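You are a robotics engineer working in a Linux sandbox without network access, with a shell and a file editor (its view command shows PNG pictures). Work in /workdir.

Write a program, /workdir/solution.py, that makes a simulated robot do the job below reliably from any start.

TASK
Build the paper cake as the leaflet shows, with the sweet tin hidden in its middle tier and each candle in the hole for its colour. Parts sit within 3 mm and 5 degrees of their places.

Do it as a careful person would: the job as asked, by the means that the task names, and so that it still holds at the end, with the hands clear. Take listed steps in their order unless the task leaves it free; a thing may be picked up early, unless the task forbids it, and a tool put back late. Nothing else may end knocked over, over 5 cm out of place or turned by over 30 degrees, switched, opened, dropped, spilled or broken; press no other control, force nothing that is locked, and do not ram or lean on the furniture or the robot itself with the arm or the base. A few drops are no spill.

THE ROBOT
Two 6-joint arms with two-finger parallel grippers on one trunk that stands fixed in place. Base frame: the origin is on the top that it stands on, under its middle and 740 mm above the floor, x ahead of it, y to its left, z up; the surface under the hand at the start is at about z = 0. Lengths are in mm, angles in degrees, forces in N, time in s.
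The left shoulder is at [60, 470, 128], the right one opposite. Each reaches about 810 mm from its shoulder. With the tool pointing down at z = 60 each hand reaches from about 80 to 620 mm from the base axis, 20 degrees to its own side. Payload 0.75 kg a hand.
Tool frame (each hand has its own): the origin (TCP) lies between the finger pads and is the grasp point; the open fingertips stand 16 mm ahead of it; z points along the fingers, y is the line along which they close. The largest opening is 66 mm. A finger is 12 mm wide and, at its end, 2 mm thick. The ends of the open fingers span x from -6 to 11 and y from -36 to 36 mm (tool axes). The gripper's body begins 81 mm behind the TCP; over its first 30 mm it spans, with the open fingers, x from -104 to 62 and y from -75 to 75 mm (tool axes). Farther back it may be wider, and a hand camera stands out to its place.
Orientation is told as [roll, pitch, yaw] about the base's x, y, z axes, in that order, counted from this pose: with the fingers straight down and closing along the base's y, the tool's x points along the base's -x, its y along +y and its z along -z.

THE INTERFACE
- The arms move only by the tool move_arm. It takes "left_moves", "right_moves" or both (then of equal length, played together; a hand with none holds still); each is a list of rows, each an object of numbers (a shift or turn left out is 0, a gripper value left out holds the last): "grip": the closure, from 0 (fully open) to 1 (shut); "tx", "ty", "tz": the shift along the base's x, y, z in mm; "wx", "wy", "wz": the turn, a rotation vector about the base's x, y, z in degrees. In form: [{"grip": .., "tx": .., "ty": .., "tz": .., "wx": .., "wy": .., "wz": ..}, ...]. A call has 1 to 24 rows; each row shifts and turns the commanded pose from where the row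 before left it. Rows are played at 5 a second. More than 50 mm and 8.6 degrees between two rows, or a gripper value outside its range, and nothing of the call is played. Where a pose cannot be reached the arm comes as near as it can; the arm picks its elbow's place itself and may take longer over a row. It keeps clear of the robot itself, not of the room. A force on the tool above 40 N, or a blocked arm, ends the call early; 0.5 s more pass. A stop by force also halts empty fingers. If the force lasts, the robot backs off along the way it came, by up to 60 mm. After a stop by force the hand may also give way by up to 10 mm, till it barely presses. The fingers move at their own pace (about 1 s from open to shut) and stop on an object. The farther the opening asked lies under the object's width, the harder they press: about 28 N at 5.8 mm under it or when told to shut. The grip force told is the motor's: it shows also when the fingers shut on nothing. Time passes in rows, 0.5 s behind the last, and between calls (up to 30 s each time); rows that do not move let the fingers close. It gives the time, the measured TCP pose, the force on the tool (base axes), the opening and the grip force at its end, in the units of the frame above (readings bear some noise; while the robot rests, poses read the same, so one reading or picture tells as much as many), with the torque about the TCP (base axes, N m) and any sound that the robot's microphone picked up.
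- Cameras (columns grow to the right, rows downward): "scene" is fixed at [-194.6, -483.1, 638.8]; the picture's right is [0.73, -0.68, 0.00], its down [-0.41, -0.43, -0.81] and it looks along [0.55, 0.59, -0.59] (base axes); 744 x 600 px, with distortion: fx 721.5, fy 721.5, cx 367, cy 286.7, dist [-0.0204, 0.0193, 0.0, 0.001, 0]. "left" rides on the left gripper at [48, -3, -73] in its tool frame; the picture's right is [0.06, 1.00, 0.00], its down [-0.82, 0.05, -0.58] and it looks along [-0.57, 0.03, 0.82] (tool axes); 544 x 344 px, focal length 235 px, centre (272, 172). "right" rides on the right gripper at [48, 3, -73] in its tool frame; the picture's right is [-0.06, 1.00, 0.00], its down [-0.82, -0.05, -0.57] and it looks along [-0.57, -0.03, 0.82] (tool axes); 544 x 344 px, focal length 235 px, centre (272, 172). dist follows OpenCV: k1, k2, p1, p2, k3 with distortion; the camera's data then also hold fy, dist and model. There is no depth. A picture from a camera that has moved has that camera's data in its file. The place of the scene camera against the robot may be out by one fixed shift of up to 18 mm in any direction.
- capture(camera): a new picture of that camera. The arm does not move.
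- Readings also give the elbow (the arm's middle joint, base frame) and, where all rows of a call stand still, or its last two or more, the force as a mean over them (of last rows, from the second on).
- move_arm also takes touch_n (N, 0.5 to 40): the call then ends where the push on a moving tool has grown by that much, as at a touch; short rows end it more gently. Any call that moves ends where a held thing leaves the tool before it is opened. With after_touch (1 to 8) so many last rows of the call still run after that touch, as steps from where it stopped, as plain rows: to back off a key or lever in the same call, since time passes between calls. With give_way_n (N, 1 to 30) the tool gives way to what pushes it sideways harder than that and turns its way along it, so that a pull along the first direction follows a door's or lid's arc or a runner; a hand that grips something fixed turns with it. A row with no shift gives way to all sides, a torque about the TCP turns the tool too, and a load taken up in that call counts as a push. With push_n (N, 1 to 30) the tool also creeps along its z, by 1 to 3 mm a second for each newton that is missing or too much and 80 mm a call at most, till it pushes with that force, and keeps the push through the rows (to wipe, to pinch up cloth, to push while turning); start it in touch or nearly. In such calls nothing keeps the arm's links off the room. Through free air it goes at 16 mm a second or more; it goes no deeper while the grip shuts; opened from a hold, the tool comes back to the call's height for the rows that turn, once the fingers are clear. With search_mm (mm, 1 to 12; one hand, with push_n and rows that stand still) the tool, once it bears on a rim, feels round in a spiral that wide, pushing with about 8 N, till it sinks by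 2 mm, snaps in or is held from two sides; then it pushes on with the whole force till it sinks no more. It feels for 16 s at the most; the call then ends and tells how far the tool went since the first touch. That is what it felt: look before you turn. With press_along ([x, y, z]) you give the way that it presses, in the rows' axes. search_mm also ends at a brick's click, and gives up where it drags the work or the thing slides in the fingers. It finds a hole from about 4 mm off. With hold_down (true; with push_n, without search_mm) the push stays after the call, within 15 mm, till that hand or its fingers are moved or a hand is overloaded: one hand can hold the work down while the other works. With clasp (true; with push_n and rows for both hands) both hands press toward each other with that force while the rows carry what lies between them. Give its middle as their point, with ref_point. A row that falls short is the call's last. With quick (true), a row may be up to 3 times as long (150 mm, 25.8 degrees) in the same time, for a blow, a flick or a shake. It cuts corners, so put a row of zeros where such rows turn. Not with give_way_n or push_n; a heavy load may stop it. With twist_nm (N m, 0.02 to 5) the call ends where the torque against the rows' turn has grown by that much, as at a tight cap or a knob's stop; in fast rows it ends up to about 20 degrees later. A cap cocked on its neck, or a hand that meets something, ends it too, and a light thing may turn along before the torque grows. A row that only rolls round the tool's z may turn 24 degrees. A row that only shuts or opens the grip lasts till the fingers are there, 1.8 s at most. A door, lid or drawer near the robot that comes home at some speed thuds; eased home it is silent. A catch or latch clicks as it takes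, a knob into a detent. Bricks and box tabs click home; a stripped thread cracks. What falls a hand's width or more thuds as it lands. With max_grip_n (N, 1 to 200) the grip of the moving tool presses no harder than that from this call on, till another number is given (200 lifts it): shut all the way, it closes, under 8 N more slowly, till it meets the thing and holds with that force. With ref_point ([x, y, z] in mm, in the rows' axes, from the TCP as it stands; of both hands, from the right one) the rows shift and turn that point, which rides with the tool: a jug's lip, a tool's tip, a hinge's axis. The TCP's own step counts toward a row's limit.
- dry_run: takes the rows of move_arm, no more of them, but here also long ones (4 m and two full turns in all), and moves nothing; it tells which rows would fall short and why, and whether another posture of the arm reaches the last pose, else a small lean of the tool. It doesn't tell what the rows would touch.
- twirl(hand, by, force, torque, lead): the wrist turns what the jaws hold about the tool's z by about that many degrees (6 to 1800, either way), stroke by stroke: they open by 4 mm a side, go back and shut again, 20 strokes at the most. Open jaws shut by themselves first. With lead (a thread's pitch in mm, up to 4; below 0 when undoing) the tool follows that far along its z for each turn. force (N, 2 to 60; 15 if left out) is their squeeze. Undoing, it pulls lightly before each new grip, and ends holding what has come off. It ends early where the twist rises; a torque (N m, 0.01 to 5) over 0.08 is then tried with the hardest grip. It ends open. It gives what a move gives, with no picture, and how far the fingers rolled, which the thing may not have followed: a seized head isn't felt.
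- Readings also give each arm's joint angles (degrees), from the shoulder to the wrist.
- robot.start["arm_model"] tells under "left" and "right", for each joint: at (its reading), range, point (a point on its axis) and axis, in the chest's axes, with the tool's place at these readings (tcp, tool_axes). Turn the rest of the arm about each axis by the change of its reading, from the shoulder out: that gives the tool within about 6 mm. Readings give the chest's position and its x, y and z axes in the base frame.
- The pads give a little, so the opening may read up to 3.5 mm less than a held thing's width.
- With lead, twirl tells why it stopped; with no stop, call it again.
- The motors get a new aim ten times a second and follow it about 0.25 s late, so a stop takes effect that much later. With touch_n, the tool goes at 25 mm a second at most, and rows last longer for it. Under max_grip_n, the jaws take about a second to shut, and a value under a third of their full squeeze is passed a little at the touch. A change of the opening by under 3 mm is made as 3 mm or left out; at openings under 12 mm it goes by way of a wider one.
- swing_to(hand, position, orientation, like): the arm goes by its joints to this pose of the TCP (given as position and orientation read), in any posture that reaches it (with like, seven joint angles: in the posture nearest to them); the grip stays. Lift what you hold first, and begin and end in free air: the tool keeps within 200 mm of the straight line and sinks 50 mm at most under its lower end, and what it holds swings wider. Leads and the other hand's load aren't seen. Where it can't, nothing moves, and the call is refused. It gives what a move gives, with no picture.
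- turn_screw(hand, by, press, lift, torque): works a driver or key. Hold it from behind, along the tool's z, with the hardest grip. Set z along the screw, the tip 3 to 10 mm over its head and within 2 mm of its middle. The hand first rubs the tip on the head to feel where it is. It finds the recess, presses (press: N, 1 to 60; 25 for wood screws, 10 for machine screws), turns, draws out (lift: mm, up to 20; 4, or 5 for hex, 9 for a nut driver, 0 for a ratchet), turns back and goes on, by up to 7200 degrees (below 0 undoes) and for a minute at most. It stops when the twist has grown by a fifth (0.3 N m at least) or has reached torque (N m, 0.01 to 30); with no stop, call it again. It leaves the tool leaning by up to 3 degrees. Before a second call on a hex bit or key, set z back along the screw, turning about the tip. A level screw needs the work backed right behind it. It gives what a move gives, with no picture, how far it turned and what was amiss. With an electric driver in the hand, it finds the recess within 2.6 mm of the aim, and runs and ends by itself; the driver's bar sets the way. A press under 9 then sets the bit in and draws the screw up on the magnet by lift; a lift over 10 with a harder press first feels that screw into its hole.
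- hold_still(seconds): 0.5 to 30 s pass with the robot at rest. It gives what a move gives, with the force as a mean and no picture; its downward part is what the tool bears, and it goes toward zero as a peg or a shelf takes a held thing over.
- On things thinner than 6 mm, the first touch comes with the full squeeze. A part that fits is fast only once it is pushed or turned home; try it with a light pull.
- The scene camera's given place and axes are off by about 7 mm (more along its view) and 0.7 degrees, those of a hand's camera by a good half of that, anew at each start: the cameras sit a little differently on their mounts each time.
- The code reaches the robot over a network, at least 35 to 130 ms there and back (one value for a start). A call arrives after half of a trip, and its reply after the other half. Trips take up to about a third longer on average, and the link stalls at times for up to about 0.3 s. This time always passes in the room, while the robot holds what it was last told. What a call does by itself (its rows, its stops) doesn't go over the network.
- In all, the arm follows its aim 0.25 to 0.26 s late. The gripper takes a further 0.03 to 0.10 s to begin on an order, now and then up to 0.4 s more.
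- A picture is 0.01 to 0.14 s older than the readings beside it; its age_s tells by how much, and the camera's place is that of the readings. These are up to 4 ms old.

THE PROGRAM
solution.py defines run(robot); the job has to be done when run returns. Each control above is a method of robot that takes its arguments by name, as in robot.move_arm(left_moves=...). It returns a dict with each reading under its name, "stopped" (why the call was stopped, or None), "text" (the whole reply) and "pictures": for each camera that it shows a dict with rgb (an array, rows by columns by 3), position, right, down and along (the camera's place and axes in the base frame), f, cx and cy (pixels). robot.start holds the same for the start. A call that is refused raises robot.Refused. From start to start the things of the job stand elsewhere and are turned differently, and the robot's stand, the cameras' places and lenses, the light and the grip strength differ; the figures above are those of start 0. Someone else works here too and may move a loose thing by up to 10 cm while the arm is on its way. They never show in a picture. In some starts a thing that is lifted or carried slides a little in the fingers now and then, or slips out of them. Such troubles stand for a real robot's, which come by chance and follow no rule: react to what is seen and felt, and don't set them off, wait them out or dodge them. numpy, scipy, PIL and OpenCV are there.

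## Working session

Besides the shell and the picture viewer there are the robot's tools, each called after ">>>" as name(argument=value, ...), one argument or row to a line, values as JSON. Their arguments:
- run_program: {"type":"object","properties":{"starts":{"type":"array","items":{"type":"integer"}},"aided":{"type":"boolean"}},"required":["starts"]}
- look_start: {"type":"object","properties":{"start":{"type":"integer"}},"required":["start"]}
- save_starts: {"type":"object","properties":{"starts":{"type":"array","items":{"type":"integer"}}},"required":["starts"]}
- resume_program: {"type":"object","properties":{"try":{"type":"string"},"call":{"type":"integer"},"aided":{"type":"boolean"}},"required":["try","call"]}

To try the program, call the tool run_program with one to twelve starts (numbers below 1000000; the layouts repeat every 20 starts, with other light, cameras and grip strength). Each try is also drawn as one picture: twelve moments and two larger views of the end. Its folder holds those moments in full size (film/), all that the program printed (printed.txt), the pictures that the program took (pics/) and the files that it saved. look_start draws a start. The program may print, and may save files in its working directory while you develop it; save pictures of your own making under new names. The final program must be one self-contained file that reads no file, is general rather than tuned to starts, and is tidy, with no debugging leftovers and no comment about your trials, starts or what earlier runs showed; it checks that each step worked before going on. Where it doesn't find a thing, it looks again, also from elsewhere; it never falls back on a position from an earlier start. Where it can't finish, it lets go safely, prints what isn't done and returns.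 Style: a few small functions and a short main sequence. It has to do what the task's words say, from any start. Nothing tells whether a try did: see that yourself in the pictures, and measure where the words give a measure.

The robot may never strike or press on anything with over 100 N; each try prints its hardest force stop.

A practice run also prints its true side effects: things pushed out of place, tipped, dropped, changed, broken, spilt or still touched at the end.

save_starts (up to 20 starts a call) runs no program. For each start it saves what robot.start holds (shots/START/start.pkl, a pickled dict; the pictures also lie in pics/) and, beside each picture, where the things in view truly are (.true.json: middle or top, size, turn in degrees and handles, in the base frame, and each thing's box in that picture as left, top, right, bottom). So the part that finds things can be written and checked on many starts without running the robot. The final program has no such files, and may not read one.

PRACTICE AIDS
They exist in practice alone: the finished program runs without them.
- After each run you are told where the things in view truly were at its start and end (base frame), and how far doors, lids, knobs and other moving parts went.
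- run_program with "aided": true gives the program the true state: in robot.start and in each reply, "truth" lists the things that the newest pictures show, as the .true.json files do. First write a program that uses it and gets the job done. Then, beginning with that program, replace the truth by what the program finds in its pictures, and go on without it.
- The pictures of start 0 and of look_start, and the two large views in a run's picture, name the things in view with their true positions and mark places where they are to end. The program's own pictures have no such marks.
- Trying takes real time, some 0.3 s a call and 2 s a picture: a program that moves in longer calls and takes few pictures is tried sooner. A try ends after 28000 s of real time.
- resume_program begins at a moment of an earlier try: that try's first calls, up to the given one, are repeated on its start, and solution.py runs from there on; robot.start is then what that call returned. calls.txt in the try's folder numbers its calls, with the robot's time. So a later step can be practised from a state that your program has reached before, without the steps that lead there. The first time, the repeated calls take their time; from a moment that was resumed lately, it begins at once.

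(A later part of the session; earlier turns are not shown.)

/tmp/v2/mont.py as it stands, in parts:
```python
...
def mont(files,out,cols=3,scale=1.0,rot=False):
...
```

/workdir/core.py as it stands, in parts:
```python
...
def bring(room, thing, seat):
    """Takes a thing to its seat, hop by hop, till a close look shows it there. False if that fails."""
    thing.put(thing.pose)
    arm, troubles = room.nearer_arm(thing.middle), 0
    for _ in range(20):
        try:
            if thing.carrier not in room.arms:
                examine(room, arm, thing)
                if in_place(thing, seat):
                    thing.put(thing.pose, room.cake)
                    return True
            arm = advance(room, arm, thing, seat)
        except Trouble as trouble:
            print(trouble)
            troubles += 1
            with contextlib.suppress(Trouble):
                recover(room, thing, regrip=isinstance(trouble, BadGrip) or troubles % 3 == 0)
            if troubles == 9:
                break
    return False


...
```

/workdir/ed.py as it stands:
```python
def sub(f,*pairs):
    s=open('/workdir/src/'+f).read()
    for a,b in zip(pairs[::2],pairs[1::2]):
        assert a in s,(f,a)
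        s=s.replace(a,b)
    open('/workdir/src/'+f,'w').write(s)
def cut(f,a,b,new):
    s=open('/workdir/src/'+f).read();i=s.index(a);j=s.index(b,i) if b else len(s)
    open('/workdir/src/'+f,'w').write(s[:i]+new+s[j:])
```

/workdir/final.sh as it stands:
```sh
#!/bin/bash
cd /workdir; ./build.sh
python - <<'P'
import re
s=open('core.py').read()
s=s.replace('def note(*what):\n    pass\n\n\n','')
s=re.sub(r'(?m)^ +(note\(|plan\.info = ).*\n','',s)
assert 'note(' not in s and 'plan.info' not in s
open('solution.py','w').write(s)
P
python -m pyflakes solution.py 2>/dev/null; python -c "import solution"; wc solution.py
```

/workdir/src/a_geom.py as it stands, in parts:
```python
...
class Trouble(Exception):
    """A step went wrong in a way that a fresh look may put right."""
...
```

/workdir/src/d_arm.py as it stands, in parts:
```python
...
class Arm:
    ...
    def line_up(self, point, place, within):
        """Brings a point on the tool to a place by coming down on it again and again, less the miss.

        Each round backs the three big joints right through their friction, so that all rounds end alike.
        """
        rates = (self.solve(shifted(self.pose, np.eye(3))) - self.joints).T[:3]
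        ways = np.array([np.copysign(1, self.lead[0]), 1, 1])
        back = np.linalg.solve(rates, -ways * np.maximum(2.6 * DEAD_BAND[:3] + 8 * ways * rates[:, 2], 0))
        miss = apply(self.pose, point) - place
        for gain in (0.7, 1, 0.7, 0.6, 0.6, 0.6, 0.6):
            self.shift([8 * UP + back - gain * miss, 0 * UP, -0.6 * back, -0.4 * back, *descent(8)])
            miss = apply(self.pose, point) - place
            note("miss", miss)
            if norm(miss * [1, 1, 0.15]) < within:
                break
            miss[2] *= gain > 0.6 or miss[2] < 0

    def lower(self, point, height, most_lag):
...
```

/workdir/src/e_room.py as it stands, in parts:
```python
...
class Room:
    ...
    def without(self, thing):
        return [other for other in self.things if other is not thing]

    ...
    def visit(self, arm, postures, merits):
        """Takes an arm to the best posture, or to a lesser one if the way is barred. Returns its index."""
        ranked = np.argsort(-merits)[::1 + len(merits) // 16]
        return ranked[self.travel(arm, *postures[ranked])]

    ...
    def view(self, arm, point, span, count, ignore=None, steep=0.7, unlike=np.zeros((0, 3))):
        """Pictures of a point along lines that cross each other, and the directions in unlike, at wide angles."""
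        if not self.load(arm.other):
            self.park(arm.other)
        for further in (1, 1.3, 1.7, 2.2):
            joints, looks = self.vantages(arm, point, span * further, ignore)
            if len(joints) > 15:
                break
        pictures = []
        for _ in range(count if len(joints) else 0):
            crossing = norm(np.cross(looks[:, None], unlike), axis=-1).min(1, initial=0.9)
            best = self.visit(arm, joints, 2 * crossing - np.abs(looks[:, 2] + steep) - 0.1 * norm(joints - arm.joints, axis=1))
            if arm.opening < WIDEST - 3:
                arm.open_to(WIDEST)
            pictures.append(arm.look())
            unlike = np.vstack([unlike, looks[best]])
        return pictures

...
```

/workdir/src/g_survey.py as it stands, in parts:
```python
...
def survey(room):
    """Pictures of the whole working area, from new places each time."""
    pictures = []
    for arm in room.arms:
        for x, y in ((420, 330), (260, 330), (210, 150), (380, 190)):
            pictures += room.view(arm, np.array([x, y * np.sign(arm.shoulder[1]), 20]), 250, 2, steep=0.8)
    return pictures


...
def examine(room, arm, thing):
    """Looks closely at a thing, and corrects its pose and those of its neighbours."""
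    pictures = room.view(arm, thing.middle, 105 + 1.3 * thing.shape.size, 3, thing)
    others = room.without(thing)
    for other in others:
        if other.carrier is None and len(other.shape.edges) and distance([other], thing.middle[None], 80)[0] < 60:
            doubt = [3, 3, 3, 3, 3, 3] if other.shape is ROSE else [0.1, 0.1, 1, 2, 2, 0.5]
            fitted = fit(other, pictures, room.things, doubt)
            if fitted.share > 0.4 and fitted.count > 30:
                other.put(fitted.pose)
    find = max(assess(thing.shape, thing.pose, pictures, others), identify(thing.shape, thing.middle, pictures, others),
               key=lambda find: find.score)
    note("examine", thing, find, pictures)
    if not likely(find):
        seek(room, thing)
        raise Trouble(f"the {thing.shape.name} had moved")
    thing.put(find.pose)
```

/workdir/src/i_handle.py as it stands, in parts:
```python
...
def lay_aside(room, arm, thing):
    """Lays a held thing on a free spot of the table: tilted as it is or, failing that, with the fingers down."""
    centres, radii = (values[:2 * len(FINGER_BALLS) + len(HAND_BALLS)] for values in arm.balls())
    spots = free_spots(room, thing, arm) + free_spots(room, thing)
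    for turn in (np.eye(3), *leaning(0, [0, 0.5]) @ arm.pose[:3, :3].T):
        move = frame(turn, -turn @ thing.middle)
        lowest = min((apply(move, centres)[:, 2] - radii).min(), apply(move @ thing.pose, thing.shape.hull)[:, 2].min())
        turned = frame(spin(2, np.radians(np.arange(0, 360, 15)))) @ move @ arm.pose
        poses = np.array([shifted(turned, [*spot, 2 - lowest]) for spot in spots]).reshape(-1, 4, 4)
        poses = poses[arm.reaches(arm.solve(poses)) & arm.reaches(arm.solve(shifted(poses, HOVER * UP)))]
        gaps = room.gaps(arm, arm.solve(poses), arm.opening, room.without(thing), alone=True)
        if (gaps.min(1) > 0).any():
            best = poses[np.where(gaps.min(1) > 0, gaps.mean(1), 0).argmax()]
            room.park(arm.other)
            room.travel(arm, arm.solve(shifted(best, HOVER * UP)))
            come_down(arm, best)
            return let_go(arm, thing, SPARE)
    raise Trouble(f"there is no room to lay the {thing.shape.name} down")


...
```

>>> run_program(
  starts=[28,29,30,31,32,33],
)

```text
start 28: the program ran to its end; ended at 3225 s after 1329 calls; force stops 0; side effects: none; picture: runs/030_start28/film.png
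truly, at the start (base frame, mm): paper cake base middle [344.0, 50.0, 34.0], turned -4.0 degrees; middle tier drum middle [420.0, 245.0, 29.0], turned -97.0 degrees; sweet tin middle [451.0, 336.0, 17.0], turned 171.0 degrees; tier lid middle [287.0, 263.0, 20.0], turned -97.0 degrees; top tier middle [303.0, 378.0, 27.0], turned -97.0 degrees; star topper middle [450.0, -296.0, 45.0], turned -90.0 degrees; red paper candle middle [450.0, -188.0, 46.0], turned -90.0 degrees; orange paper candle middle [365.0, -242.0, 46.0], turned -90.0 degrees; yellow paper candle middle [365.0, -134.0, 46.0], turned -90.0 degrees; green paper candle middle [450.0, -242.0, 46.0], turned -90.0 degrees; blue paper candle middle [365.0, -296.0, 46.0], turned -90.0 degrees; purple paper candle middle [450.0, -134.0, 46.0], turned -90.0 degrees; pink paper candle middle [365.0, -188.0, 46.0], turned -90.0 degrees; paper rose middle [187.0, -157.0, 12.0], turned 164.0 degrees; paper rose middle [291.0, -344.0, 12.0], turned 23.0 degrees; paper rose middle [251.0, -180.0, 19.0], turned 25.0 degrees
truly, at the end (base frame, mm): paper cake base middle [345.0, 49.0, 34.0], turned -3.0 degrees; middle tier drum middle [345.0, 50.0, 81.0], turned -37.0 degrees; tier lid middle [345.0, 50.0, 107.0], turned 155.0 degrees; top tier middle [345.0, 50.0, 124.0], turned -114.0 degrees; star topper middle [345.0, 50.0, 163.0], turned -4.0 degrees; red paper candle middle [286.0, 20.0, 83.0], turned 25.0 degrees; orange paper candle middle [281.0, 65.0, 83.0], turned 140.0 degrees; yellow paper candle middle [305.0, 102.0, 83.0], turned -93.0 degrees; green paper candle middle [349.0, 115.0, 83.0], turned -43.0 degrees; blue paper candle middle [391.0, 97.0, 83.0], turned 167.0 degrees; purple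 paper candle middle [410.0, 57.0, 83.0], turned 150.0 degrees; pink paper candle middle [400.0, 13.0, 83.0], turned 75.0 degrees; paper rose middle [260.0, -26.0, 17.0], turned -108.0 degrees; paper rose middle [270.0, 134.0, 17.0], turned -143.0 degrees; tier tray middle [359.0, 306.0, 8.0], turned -97.0 degrees; candle tray middle [363.0, -215.0, 11.0], turned -90.0 degrees
the top tier is not where it was
cannot see how the rose lies in the hand

start 29: the program ran to its end; ended at 2941 s after 1248 calls; force stops 0; side effects: none; picture: runs/030_start29/film.png
truly, at the start (base frame, mm): paper cake base middle [324.0, -26.0, 34.0], turned -5.0 degrees; middle tier drum middle [383.0, 213.0, 29.0], turned -95.0 degrees; sweet tin middle [429.0, 404.0, 9.0], turned 56.0 degrees; tier lid middle [250.0, 226.0, 20.0], turned -95.0 degrees; top tier middle [262.0, 318.0, 27.0], turned -95.0 degrees; star topper middle [397.0, -360.0, 45.0], turned -91.0 degrees; red paper candle middle [399.0, -252.0, 46.0], turned -91.0 degrees; orange paper candle middle [313.0, -305.0, 46.0], turned -91.0 degrees; yellow paper candle middle [314.0, -197.0, 46.0], turned -91.0 degrees; green paper candle middle [398.0, -306.0, 46.0], turned -91.0 degrees; blue paper candle middle [312.0, -359.0, 46.0], turned -91.0 degrees; purple paper candle middle [399.0, -198.0, 46.0], turned -91.0 degrees; pink paper candle middle [314.0, -251.0, 46.0], turned -91.0 degrees; paper rose middle [135.0, -221.0, 12.0], turned 110.0 degrees; paper rose middle [146.0, -148.0, 12.0], turned 91.0 degrees; paper rose middle [286.0, -266.0, 20.0], turned 159.0 degrees
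truly, at the end (base frame, mm): paper cake base middle [324.0, -24.0, 34.0], turned -5.0 degrees; middle tier drum middle [324.0, -23.0, 81.0], turned 118.0 degrees; tier lid middle [324.0, -24.0, 107.0], turned -127.0 degrees; top tier middle [323.0, -24.0, 124.0], turned -52.0 degrees; star topper middle [323.0, -25.0, 163.0], turned 175.0 degrees; red paper candle middle [264.0, -51.0, 83.0], turned -37.0 degrees; orange paper candle middle [261.0, -6.0, 83.0], turned 36.0 degrees; yellow paper candle middle [286.0, 30.0, 83.0], turned -80.0 degrees; green paper candle middle [330.0, 42.0, 83.0], turned -154.0 degrees; blue paper candle middle [371.0, 23.0, 83.0], turned -71.0 degrees; purple paper candle middle [390.0, -17.0, 83.0], turned -75.0 degrees; pink paper candle middle [379.0, -61.0, 83.0], turned -96.0 degrees; paper rose middle [238.0, -96.0, 17.0], turned 13.0 degrees; paper rose middle [251.0, 63.0, 17.0], turned 153.0 degrees; paper rose middle [410.0, 50.0, 17.0], turned -88.0 degrees; candle tray middle [312.0, -278.0, 11.0], turned -91.0 degrees

start 30: the program ran to its end; ended at 3157 s after 1313 calls; force stops 0; side effects: none; picture: runs/030_start30/film.png
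truly, at the start (base frame, mm): paper cake base middle [310.0, 63.0, 34.0], turned -95.0 degrees; middle tier drum middle [383.0, 253.0, 29.0], turned -90.0 degrees; sweet tin middle [418.0, 338.0, 17.0], turned 89.0 degrees; tier lid middle [249.0, 253.0, 20.0], turned -90.0 degrees; top tier middle [250.0, 370.0, 27.0], turned -90.0 degrees; star topper middle [400.0, -296.0, 45.0], turned -90.0 degrees; red paper candle middle [400.0, -188.0, 46.0], turned -90.0 degrees; orange paper candle middle [315.0, -242.0, 46.0], turned -90.0 degrees; yellow paper candle middle [315.0, -134.0, 46.0], turned -90.0 degrees; green paper candle middle [400.0, -242.0, 46.0], turned -90.0 degrees; blue paper candle middle [315.0, -296.0, 46.0], turned -90.0 degrees; purple paper candle middle [400.0, -134.0, 46.0], turned -90.0 degrees; pink paper candle middle [315.0, -188.0, 46.0], turned -90.0 degrees; paper rose middle [165.0, -85.0, 12.0], turned 82.0 degrees; paper rose middle [203.0, -148.0, 19.0], turned -130.0 degrees; paper rose middle [156.0, -170.0, 12.0], turned -10.0 degrees
truly, at the end (base frame, mm): paper cake base middle [309.0, 62.0, 34.0], turned -95.0 degrees; middle tier drum middle [309.0, 61.0, 81.0], turned -146.0 degrees; tier lid middle [309.0, 61.0, 107.0], turned -61.0 degrees; top tier middle [309.0, 61.0, 124.0], turned -77.0 degrees; star topper middle [310.0, 61.0, 163.0], turned -92.0 degrees; red paper candle middle [281.0, 121.0, 83.0], turned -158.0 degrees; orange paper candle middle [326.0, 126.0, 83.0], turned -41.0 degrees; yellow paper candle middle [363.0, 100.0, 83.0], turned 156.0 degrees; green paper candle middle [375.0, 57.0, 83.0], turned -63.0 degrees; blue paper candle middle [357.0, 16.0, 83.0], turned -50.0 degrees; purple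 paper candle middle [316.0, -4.0, 83.0], turned 124.0 degrees; pink paper candle middle [272.0, 8.0, 83.0], turned -101.0 degrees; paper rose middle [383.0, -25.0, 17.0], turned 124.0 degrees; paper rose middle [236.0, 148.0, 17.0], turned -20.0 degrees; paper rose middle [224.0, -11.0, 17.0], turned -146.0 degrees; paper rose middle [395.0, 135.0, 17.0], turned 146.0 degrees

start 31: the program ran to its end; ended at 3082 s after 1285 calls; force stops 0; side effects: none; picture: runs/030_start31/film.png
truly, at the start (base frame, mm): paper cake base middle [375.0, 48.0, 34.0], turned -93.0 degrees; middle tier drum middle [420.0, 247.0, 29.0], turned -87.0 degrees; sweet tin middle [395.0, 342.0, 17.0], turned 170.0 degrees; tier lid middle [286.0, 240.0, 20.0], turned -87.0 degrees; top tier middle [307.0, 357.0, 27.0], turned -2.0 degrees; star topper middle [450.0, -296.0, 45.0], turned -90.0 degrees; red paper candle middle [450.0, -188.0, 46.0], turned -90.0 degrees; orange paper candle middle [365.0, -242.0, 46.0], turned -90.0 degrees; yellow paper candle middle [365.0, -134.0, 46.0], turned -90.0 degrees; green paper candle middle [450.0, -242.0, 46.0], turned -90.0 degrees; blue paper candle middle [365.0, -296.0, 46.0], turned -90.0 degrees; purple paper candle middle [450.0, -134.0, 46.0], turned -90.0 degrees; pink paper candle middle [365.0, -188.0, 46.0], turned -90.0 degrees; paper rose middle [253.0, -166.0, 19.0], turned -164.0 degrees; paper rose middle [190.0, -203.0, 12.0], turned -99.0 degrees; paper rose middle [283.0, -322.0, 22.0], turned 123.0 degrees
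truly, at the end (base frame, mm): paper cake base middle [376.0, 52.0, 34.0], turned -93.0 degrees; middle tier drum middle [376.0, 52.0, 81.0], turned 147.0 degrees; tier lid middle [376.0, 53.0, 107.0], turned -25.0 degrees; top tier middle [376.0, 53.0, 124.0], turned 121.0 degrees; star topper middle [376.0, 53.0, 163.0], turned -94.0 degrees; red paper candle middle [346.0, 110.0, 83.0], turned -114.0 degrees; orange paper candle middle [391.0, 116.0, 83.0], turned 72.0 degrees; yellow paper candle middle [428.0, 91.0, 83.0], turned -172.0 degrees; green paper candle middle [442.0, 48.0, 83.0], turned -78.0 degrees; blue paper candle middle [423.0, 6.0, 83.0], turned 89.0 degrees; purple paper candle middle [383.0, -14.0, 83.0], turned 39.0 degrees; pink paper candle middle [339.0, -3.0, 83.0], turned -160.0 degrees; paper rose middle [301.0, 136.0, 17.0], turned -128.0 degrees; paper rose middle [450.0, -33.0, 17.0], turned -163.0 degrees; paper rose middle [291.0, -24.0, 17.0], turned -122.0 degrees; paper rose middle [460.0, 127.0, 17.0], turned -30.0 degrees

start 32: the program ran to its end; ended at 2836 s after 1200 calls; force stops 0; side effects: none; picture: runs/030_start32/film.png
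truly, at the start (base frame, mm): paper cake base middle [377.0, 43.0, 34.0], turned -171.0 degrees; middle tier drum middle [430.0, 262.0, 29.0], turned 22.0 degrees; sweet tin middle [442.0, 367.0, 17.0], turned -101.0 degrees; tier lid middle [286.0, 278.0, 20.0], turned -101.0 degrees; top tier middle [310.0, 393.0, 27.0], turned -101.0 degrees; star topper middle [450.0, -296.0, 45.0], turned -90.0 degrees; red paper candle middle [450.0, -188.0, 46.0], turned -90.0 degrees; orange paper candle middle [365.0, -242.0, 46.0], turned -90.0 degrees; yellow paper candle middle [365.0, -134.0, 46.0], turned -90.0 degrees; green paper candle middle [450.0, -242.0, 46.0], turned -90.0 degrees; blue paper candle middle [365.0, -296.0, 46.0], turned -90.0 degrees; purple paper candle middle [450.0, -134.0, 46.0], turned -90.0 degrees; pink paper candle middle [365.0, -188.0, 46.0], turned -90.0 degrees; paper rose middle [211.0, -196.0, 12.0], turned -93.0 degrees; paper rose middle [254.0, -235.0, 19.0], turned 102.0 degrees; paper rose middle [339.0, -126.0, 20.0], turned -73.0 degrees
truly, at the end (base frame, mm): paper cake base middle [379.0, 43.0, 34.0], turned -171.0 degrees; middle tier drum middle [379.0, 44.0, 81.0], turned -61.0 degrees; tier lid middle [379.0, 44.0, 107.0], turned -138.0 degrees; top tier middle [378.0, 43.0, 124.0], turned -91.0 degrees; star topper middle [378.0, 43.0, 163.0], turned -171.0 degrees; red paper candle middle [430.0, 85.0, 83.0], turned -100.0 degrees; orange paper candle middle [445.0, 42.0, 83.0], turned 45.0 degrees; yellow paper candle middle [429.0, 0.0, 83.0], turned -138.0 degrees; green paper candle middle [390.0, -22.0, 83.0], turned 99.0 degrees; blue paper candle middle [345.0, -13.0, 83.0], turned 28.0 degrees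; purple paper candle middle [317.0, 22.0, 83.0], turned 178.0 degrees; pink paper candle middle [318.0, 66.0, 83.0], turned -58.0 degrees; paper rose middle [313.0, -49.0, 17.0], turned 174.0 degrees; paper rose middle [287.0, 109.0, 17.0], turned 129.0 degrees; paper rose middle [446.0, 134.0, 17.0], turned -64.0 degrees; paper rose middle [471.0, -23.0, 17.0], turned -7.0 degrees
cannot see how the rose lies in the hand

start 33: the program ran to its end; ended at 3159 s after 1337 calls; force stops 0; side effects: none; picture: runs/030_start33/film.png
truly, at the start (base frame, mm): paper cake base middle [380.0, 45.0, 34.0], turned -90.0 degrees; middle tier drum middle [421.0, 240.0, 29.0], turned -95.0 degrees; sweet tin middle [431.0, 373.0, 17.0], turned 79.0 degrees; tier lid middle [287.0, 250.0, 20.0], turned -95.0 degrees; top tier middle [319.0, 383.0, 27.0], turned 176.0 degrees; star topper middle [450.0, -296.0, 45.0], turned -90.0 degrees; red paper candle middle [450.0, -188.0, 46.0], turned -90.0 degrees; orange paper candle middle [365.0, -242.0, 46.0], turned -90.0 degrees; yellow paper candle middle [365.0, -134.0, 46.0], turned -90.0 degrees; green paper candle middle [450.0, -242.0, 46.0], turned -90.0 degrees; blue paper candle middle [365.0, -296.0, 46.0], turned -90.0 degrees; purple paper candle middle [450.0, -134.0, 46.0], turned -90.0 degrees; pink paper candle middle [365.0, -188.0, 46.0], turned -90.0 degrees; paper rose middle [297.0, -322.0, 22.0], turned -158.0 degrees; paper rose middle [267.0, -79.0, 13.0], turned -1.0 degrees; paper rose middle [254.0, -177.0, 19.0], turned 83.0 degrees
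truly, at the end (base frame, mm): paper cake base middle [380.0, 47.0, 34.0], turned -90.0 degrees; middle tier drum middle [379.0, 46.0, 81.0], turned -135.0 degrees; tier lid middle [379.0, 46.0, 107.0], turned -48.0 degrees; top tier middle [379.0, 46.0, 124.0], turned 99.0 degrees; star topper middle [379.0, 46.0, 163.0], turned 89.0 degrees; red paper candle middle [347.0, 103.0, 83.0], turned 102.0 degrees; orange paper candle middle [391.0, 111.0, 83.0], turned 38.0 degrees; yellow paper candle middle [430.0, 89.0, 83.0], turned -160.0 degrees; green paper candle middle [446.0, 46.0, 83.0], turned 70.0 degrees; blue paper candle middle [430.0, 4.0, 83.0], turned 44.0 degrees; purple paper candle middle [391.0, -19.0, 83.0], turned -27.0 degrees; pink paper candle middle [347.0, -10.0, 83.0], turned -62.0 degrees; paper rose middle [300.0, -34.0, 17.0], turned -79.0 degrees; paper rose middle [299.0, 127.0, 17.0], turned -16.0 degrees; paper rose middle [459.0, 127.0, 17.0], turned -20.0 degrees; tier tray middle [357.0, 297.0, 8.0], turned -95.0 degrees
the left arm stopped: stopped in row 6 (left hand): the held thing left the tool; the commanded pose is now the measured one
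```

```bash
cd /workdir; ls runs/030_start33 runs/030_start33/film; ls runs/030_start33/pics | tail -4; grep -n "left the tool" runs/030_start33/calls.txt | cut -c1-300; head -c 600 runs/030_start33/calls.txt; cat mont.py
```

```text
runs/030_start33:
calls.txt
film
film.png
pics
printed.txt
solution.py

runs/030_start33/film:
00_0s.png
01_64s.png
02_178s.png
03_285s.png
04_464s.png
05_713s.png
06_1097s.png
07_1352s.png
08_1667s.png
09_2057s.png
10_2813s.png
11_3159s.png
996_right.json
996_right.png
998_right.json
998_right.png
1 3.8 s move_arm
2 9.1 s move_arm
3 12.7 s move_arm
4 12.8 s capture
5 16.6 s move_arm
6 20.5 s move_arm
7 20.6 s capture
8 26.1 s move_arm
9 26.2 s capture
10 29.8 s move_arm
11 33.0 s move_arm
12 33.1 s capture
13 38.0 s move_arm
14 42.6 s move_arm
15 47.3 s move_arm
16 51.9 s move_arm
17 52.0 s capture
18 55.5 s move_arm
19 59.0 s move_arm
20 59.0 s capture
21 64.2 s move_arm
22 68.8 s move_arm
23 73.4 s move_arm
24 73.4 s capture
25 77.6 s move_arm
26 81.6 s move_arm
27 85.6 s move_arm
28 89.6 s move_arm
29 93.4 s move_arm
30 93.5 s capture
31 98.1 s move_arm
32 102.5 s move_arm
33 106.9 simport cv2,numpy as np,sys,glob
def mont(files,out,cols=3,scale=1.0,rot=False):
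    ims=[]
    for f in files:
        im=cv2.imread(f) if isinstance(f,str) else f
        if rot: im=im[::-1,::-1].copy()
        im=cv2.resize(im,None,fx=scale,fy=scale,interpolation=cv2.INTER_CUBIC)
        if isinstance(f,str): cv2.putText(im,f.split('/')[-1][:-4],(4,14),0,0.5,(0,255,255),1)
        ims.append(im)
    h=max(i.shape[0] for i in ims);w=max(i.shape[1] for i in ims)
    ims=[cv2.copyMakeBorder(i,0,h-i.shape[0],0,w-i.shape[1],0) for i in ims]
    while len(ims)%cols: ims.append(ims[0]*0)
    cv2.imwrite(out,np.vstack([np.hstack(ims[i:i+cols]) for i in range(0,len(ims),cols)]))
if __name__=='__main__':
    # mont.py rundir cols scale n1 n2 ...
    d=sys.argv[1]; fs=[]
    for n in sys.argv[4:]:
        fs+=sorted(glob.glob(f'{d}/pics/{int(n):03d}_*.png'))
    mont(fs,'v/m.png',int(sys.argv[2]),float(sys.argv[3]))
```

View /workdir/runs/030_start33/film.png

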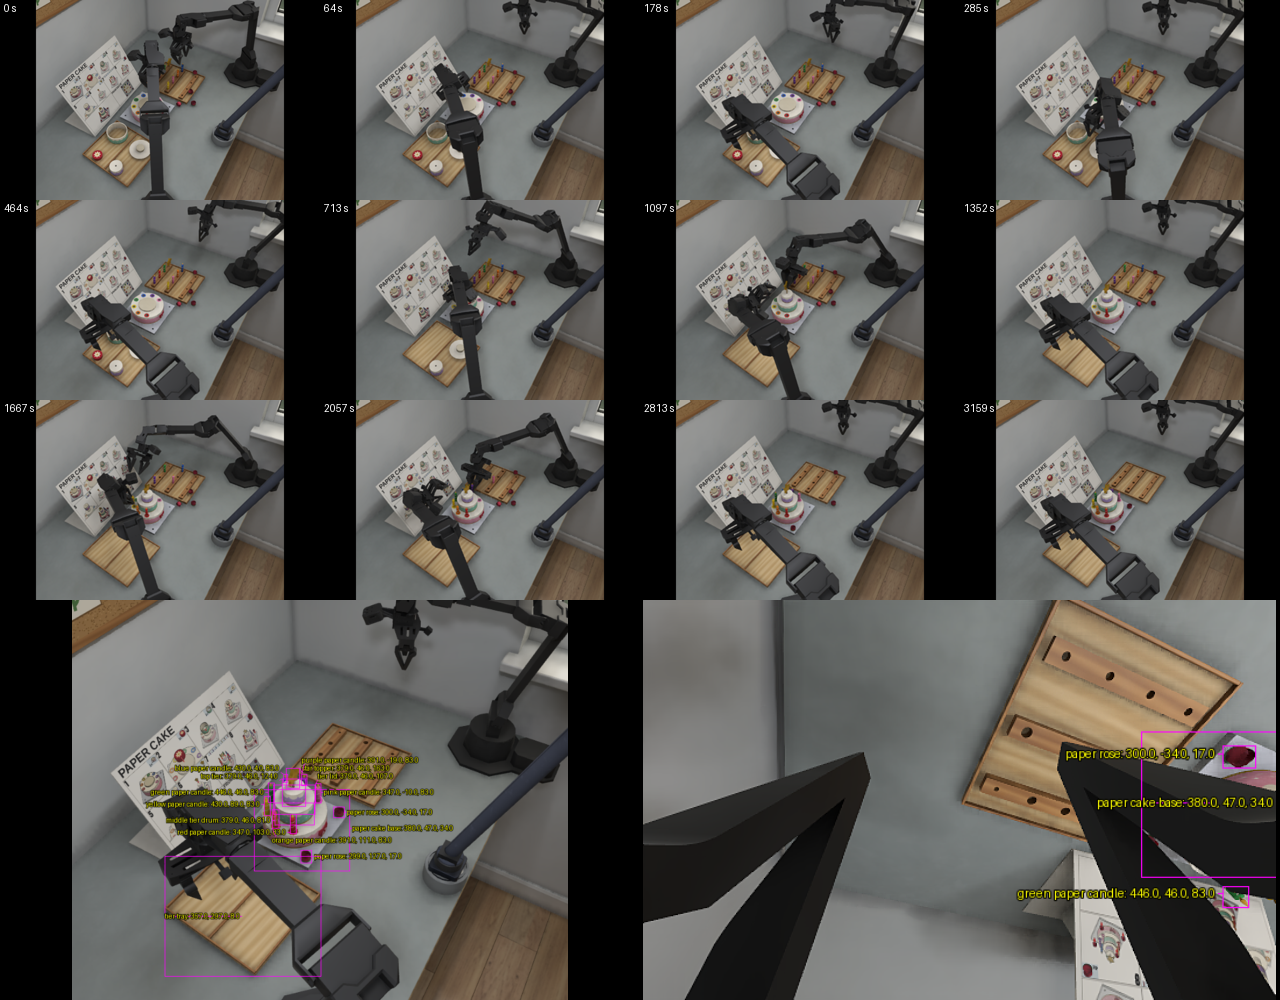

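```bash
cd /workdir && cat > endpics.py <<'E'
"""endpics.py run_start.. : look-over pictures (one per corner)"""
import sys,glob,os,cv2
from mont import mont
ims=[]
for r in sys.argv[1:]:
    fs=sorted(glob.glob(f'runs/{r}/pics/*.png'),key=lambda f:int(os.path.basename(f).split('_')[0]))[-8::2]
    for f in fs:
        im=cv2.imread(f)[::-1,::-1][60:,80:-80].copy();cv2.putText(im,r[4:]+' '+os.path.basename(f)[:-4],(4,14),0,.5,(0,255,255));ims.append(im)
mont(ims,'v/m.png',4,0.85)
E
python endpics.py 030_start28 030_start29 030_start33
```

```text
(no output)
```

View /workdir/v/m.png

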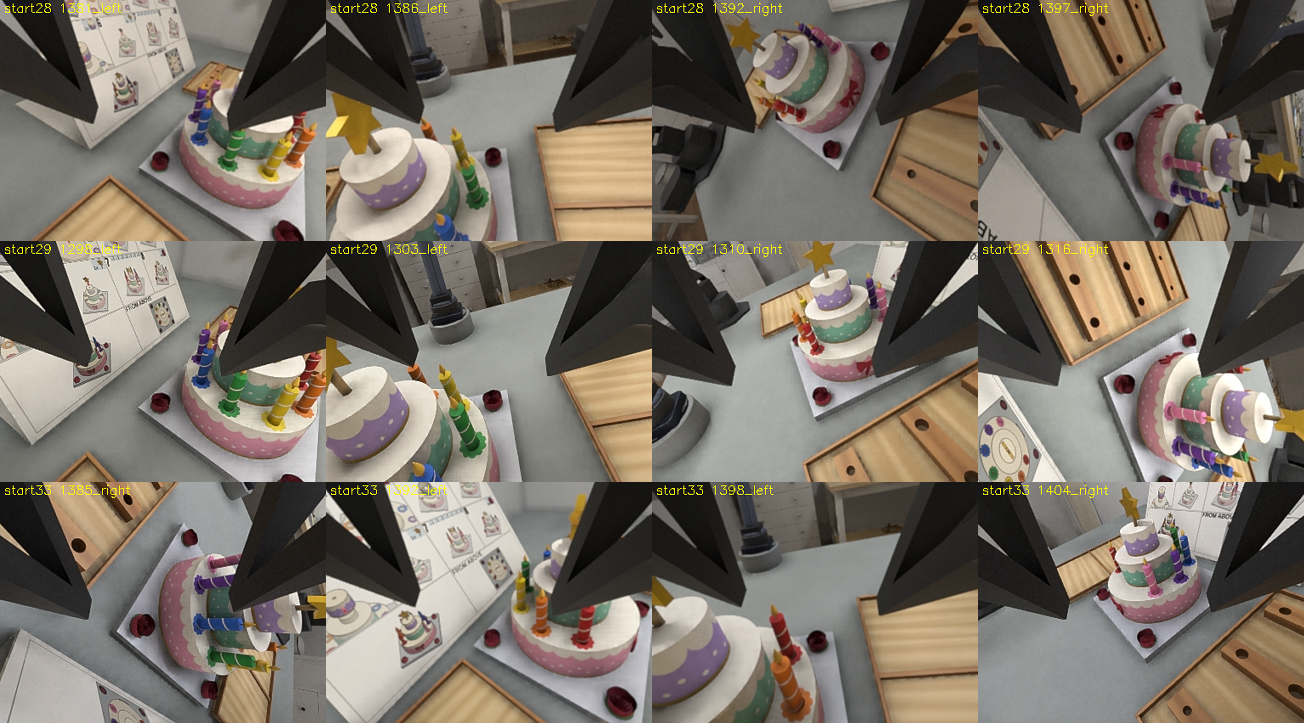

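```bash
cd /workdir && python - <<'E'
import glob,os
fs=sorted(glob.glob('runs/030_start33/pics/*.png'),key=lambda f:int(os.path.basename(f).split('_')[0]))
print(' '.join(os.path.basename(f)[:-4].replace('_left','l').replace('_right','r') for f in fs[42:150]))
E
```

```text
163l 166l 168l 170l 173l 175l 177l 180l 185r 188r 190r 192r 194r 198r 200r 203r 208l 210l 213l 215l 221l 236r 239r 240l 257l 260l 264l 266l 269l 272l 275l 291r 293r 294l 315l 319l 322l 324l 327l 330l 335l 348r 351r 352l 372l 375l 379l 381l 383l 386l 390l 404r 407r 408l 430l 433l 436l 440r 443r 446r 450r 464l 467l 468r 489r 492r 494r 496r 499r 503r 508r 521l 524l 525r 539l 542l 545l 548l 564r 567r 568l 587l 590l 592l 597r 600r 602r 606r 621l 625l 626r 639l 642l 646l 649l 664r 667r 668l 684l 687l 690l 694r 698r 701r 706l 709l 711l 714l
```

```bash
cd /workdir && python - <<'E'
import glob,os
fs=sorted(glob.glob('runs/030_start33/pics/*.png'),key=lambda f:int(os.path.basename(f).split('_')[0]))
print(' '.join(os.path.basename(f)[:-4].replace('_left','l').replace('_right','r') for f in fs[143:]))
E
```

```text
694r 698r 701r 706l 709l 711l 714l 728r 731r 732l 750l 753l 756l 760r 763r 766r 772r 786l 788l 789r 807r 810r 812r 814r 818r 821r 825r 840l 843l 844r 867r 870r 872r 874r 877r 881r 885r 901l 906l 907r 923r 926r 929r 931r 934r 937r 942r 956l 959l 960r 990r 993r 996r 998r 1000r 1003r 1009l 1012l 1015l 1020l 1036l 1039l 1042l 1046l 1060r 1062r 1063l 1084l 1087l 1090l 1094l 1108r 1111r 1112l 1127l 1130l 1133l 1137r 1140r 1143r 1148r 1162l 1166l 1167r 1181l 1184l 1186l 1191l 1206r 1208r 1209l 1238l 1241l 1245l 1249r 1252r 1255r 1259r 1272l 1275l 1276r 1304r 1307r 1310r 1312r 1315r 1319r 1323r 1336l 1339l 1340r 1378r 1381r 1383r 1385r 1388r 1392l 1396l 1398l 1401l 1404r 1407r
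```

```bash
cd /workdir && python mont.py runs/030_start33 3 0.8 1012 1020 1036 1039 1042 1046; sed -n 960,985p runs/030_start33/calls.txt | tr '\n' ';'
```

```text
960 2323.0 s move_arm;961 2324.2 s move_arm;962 2325.0 s move_arm;963 2328.0 s move_arm;964 2330.6 s move_arm;965 2331.4 s move_arm;966 2332.6 s move_arm;967 2335.2 s move_arm;968 2339.9 s move_arm;969 2341.5 s move_arm;970 2341.6 s capture;971 2345.5 s move_arm;972 2349.3 s move_arm;973 2349.4 s capture;974 2353.4 s move_arm;975 2357.4 s move_arm;976 2357.5 s capture;977 2359.5 s move_arm;978 2362.9 s move_arm;979 2366.3 s move_arm;980 2366.4 s capture;981 2368.2 s move_arm;982 2369.6 s move_arm;983 2371.0 s move_arm;984 2372.2 s move_arm;985 2373.4 s move_arm;
```

View /workdir/v/m.png

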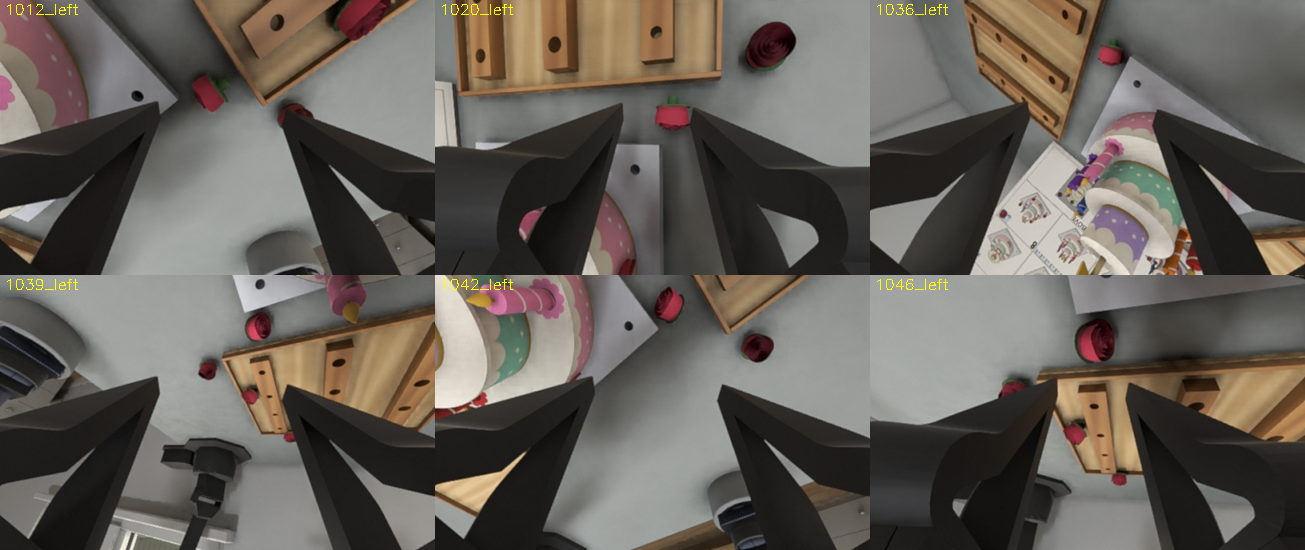

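```bash
cd /workdir && python - <<'E'
from ed import *
sub('e_room.py','''        ranked = np.argsort(-merits)[::1 + len(merits) // 16]
''','''        if not len(postures):
            raise Trouble(f"the {arm.side} arm has nowhere to look from")
        ranked = np.argsort(-merits)[::1 + len(merits) // 16]
''','''        for _ in range(count if len(joints) else 0):
''','''        for _ in range(count):
''')
sub('g_survey.py','''            pictures += room.view(arm, np.array([x, y * np.sign(arm.shoulder[1]), 20]), 250, 2, steep=0.8)
''','''            with contextlib.suppress(Trouble):
                pictures += room.view(arm, np.array([x, y * np.sign(arm.shoulder[1]), 20]), 250, 2, steep=0.8)
''')
sub('d_arm.py','''            miss[2] *= gain > 0.6 or miss[2] < 0
''','''            miss[2] *= gain > 0.6 or miss[2] < 0  # late rounds go no lower: the point may be resting on something
''')
E
grep -n "room.view\|self.view" src/*.py | cut -c1-190
```

```text
src/f_calib.py:55:            for picture in room.view(arm, np.array([x, y, 50.0]), 330, 1):
src/g_survey.py:15:                pictures += room.view(arm, np.array([x, y * np.sign(arm.shoulder[1]), 20]), 250, 2, steep=0.8)
src/g_survey.py:63:        pictures += survey(room) if search else room.view(room.nearer_arm(thing.middle), thing.middle * [1, 1, 0.3], 260, 4)
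src/g_survey.py:72:    pictures = room.view(arm, thing.middle, 105 + 1.3 * thing.shape.size, 3, thing)
src/i_handle.py:98:            pictures = room.view(arm.other, seat.pose[:3, 3] + (seat.depth + 9) * UP, 160, 2, thing, 0.5, arm.pose[:3, [2]].T)
src/y_main.py:42:    pictures = [picture for corner in corners for picture in room.view(room.nearer_arm(corner), corner, 230, 2)]
```

```bash
cd /workdir && python - <<'E'
from ed import *
sub('e_room.py','''        for _ in range(count):
''','''        for _ in range(count if len(joints) else 0):
''')
sub('g_survey.py','''    others = room.without(thing)
    for other in others:
        if other.carrier is None''','''    if not pictures:
        raise Trouble(f"the {arm.side} arm cannot get a look at the {thing.shape.name}")
    others = room.without(thing)
    for other in others:
        if other.carrier is None''')
sub('i_handle.py','tilted as it is or, failing that, with the fingers down.','tilted as it is or, failing that, in any way in reach.')
E
./final.sh; cp solution.py old/solution_v2.py; awk 'length>130' solution.py | wc -l
```

```text
 1470  9504 75100 solution.py
2
```

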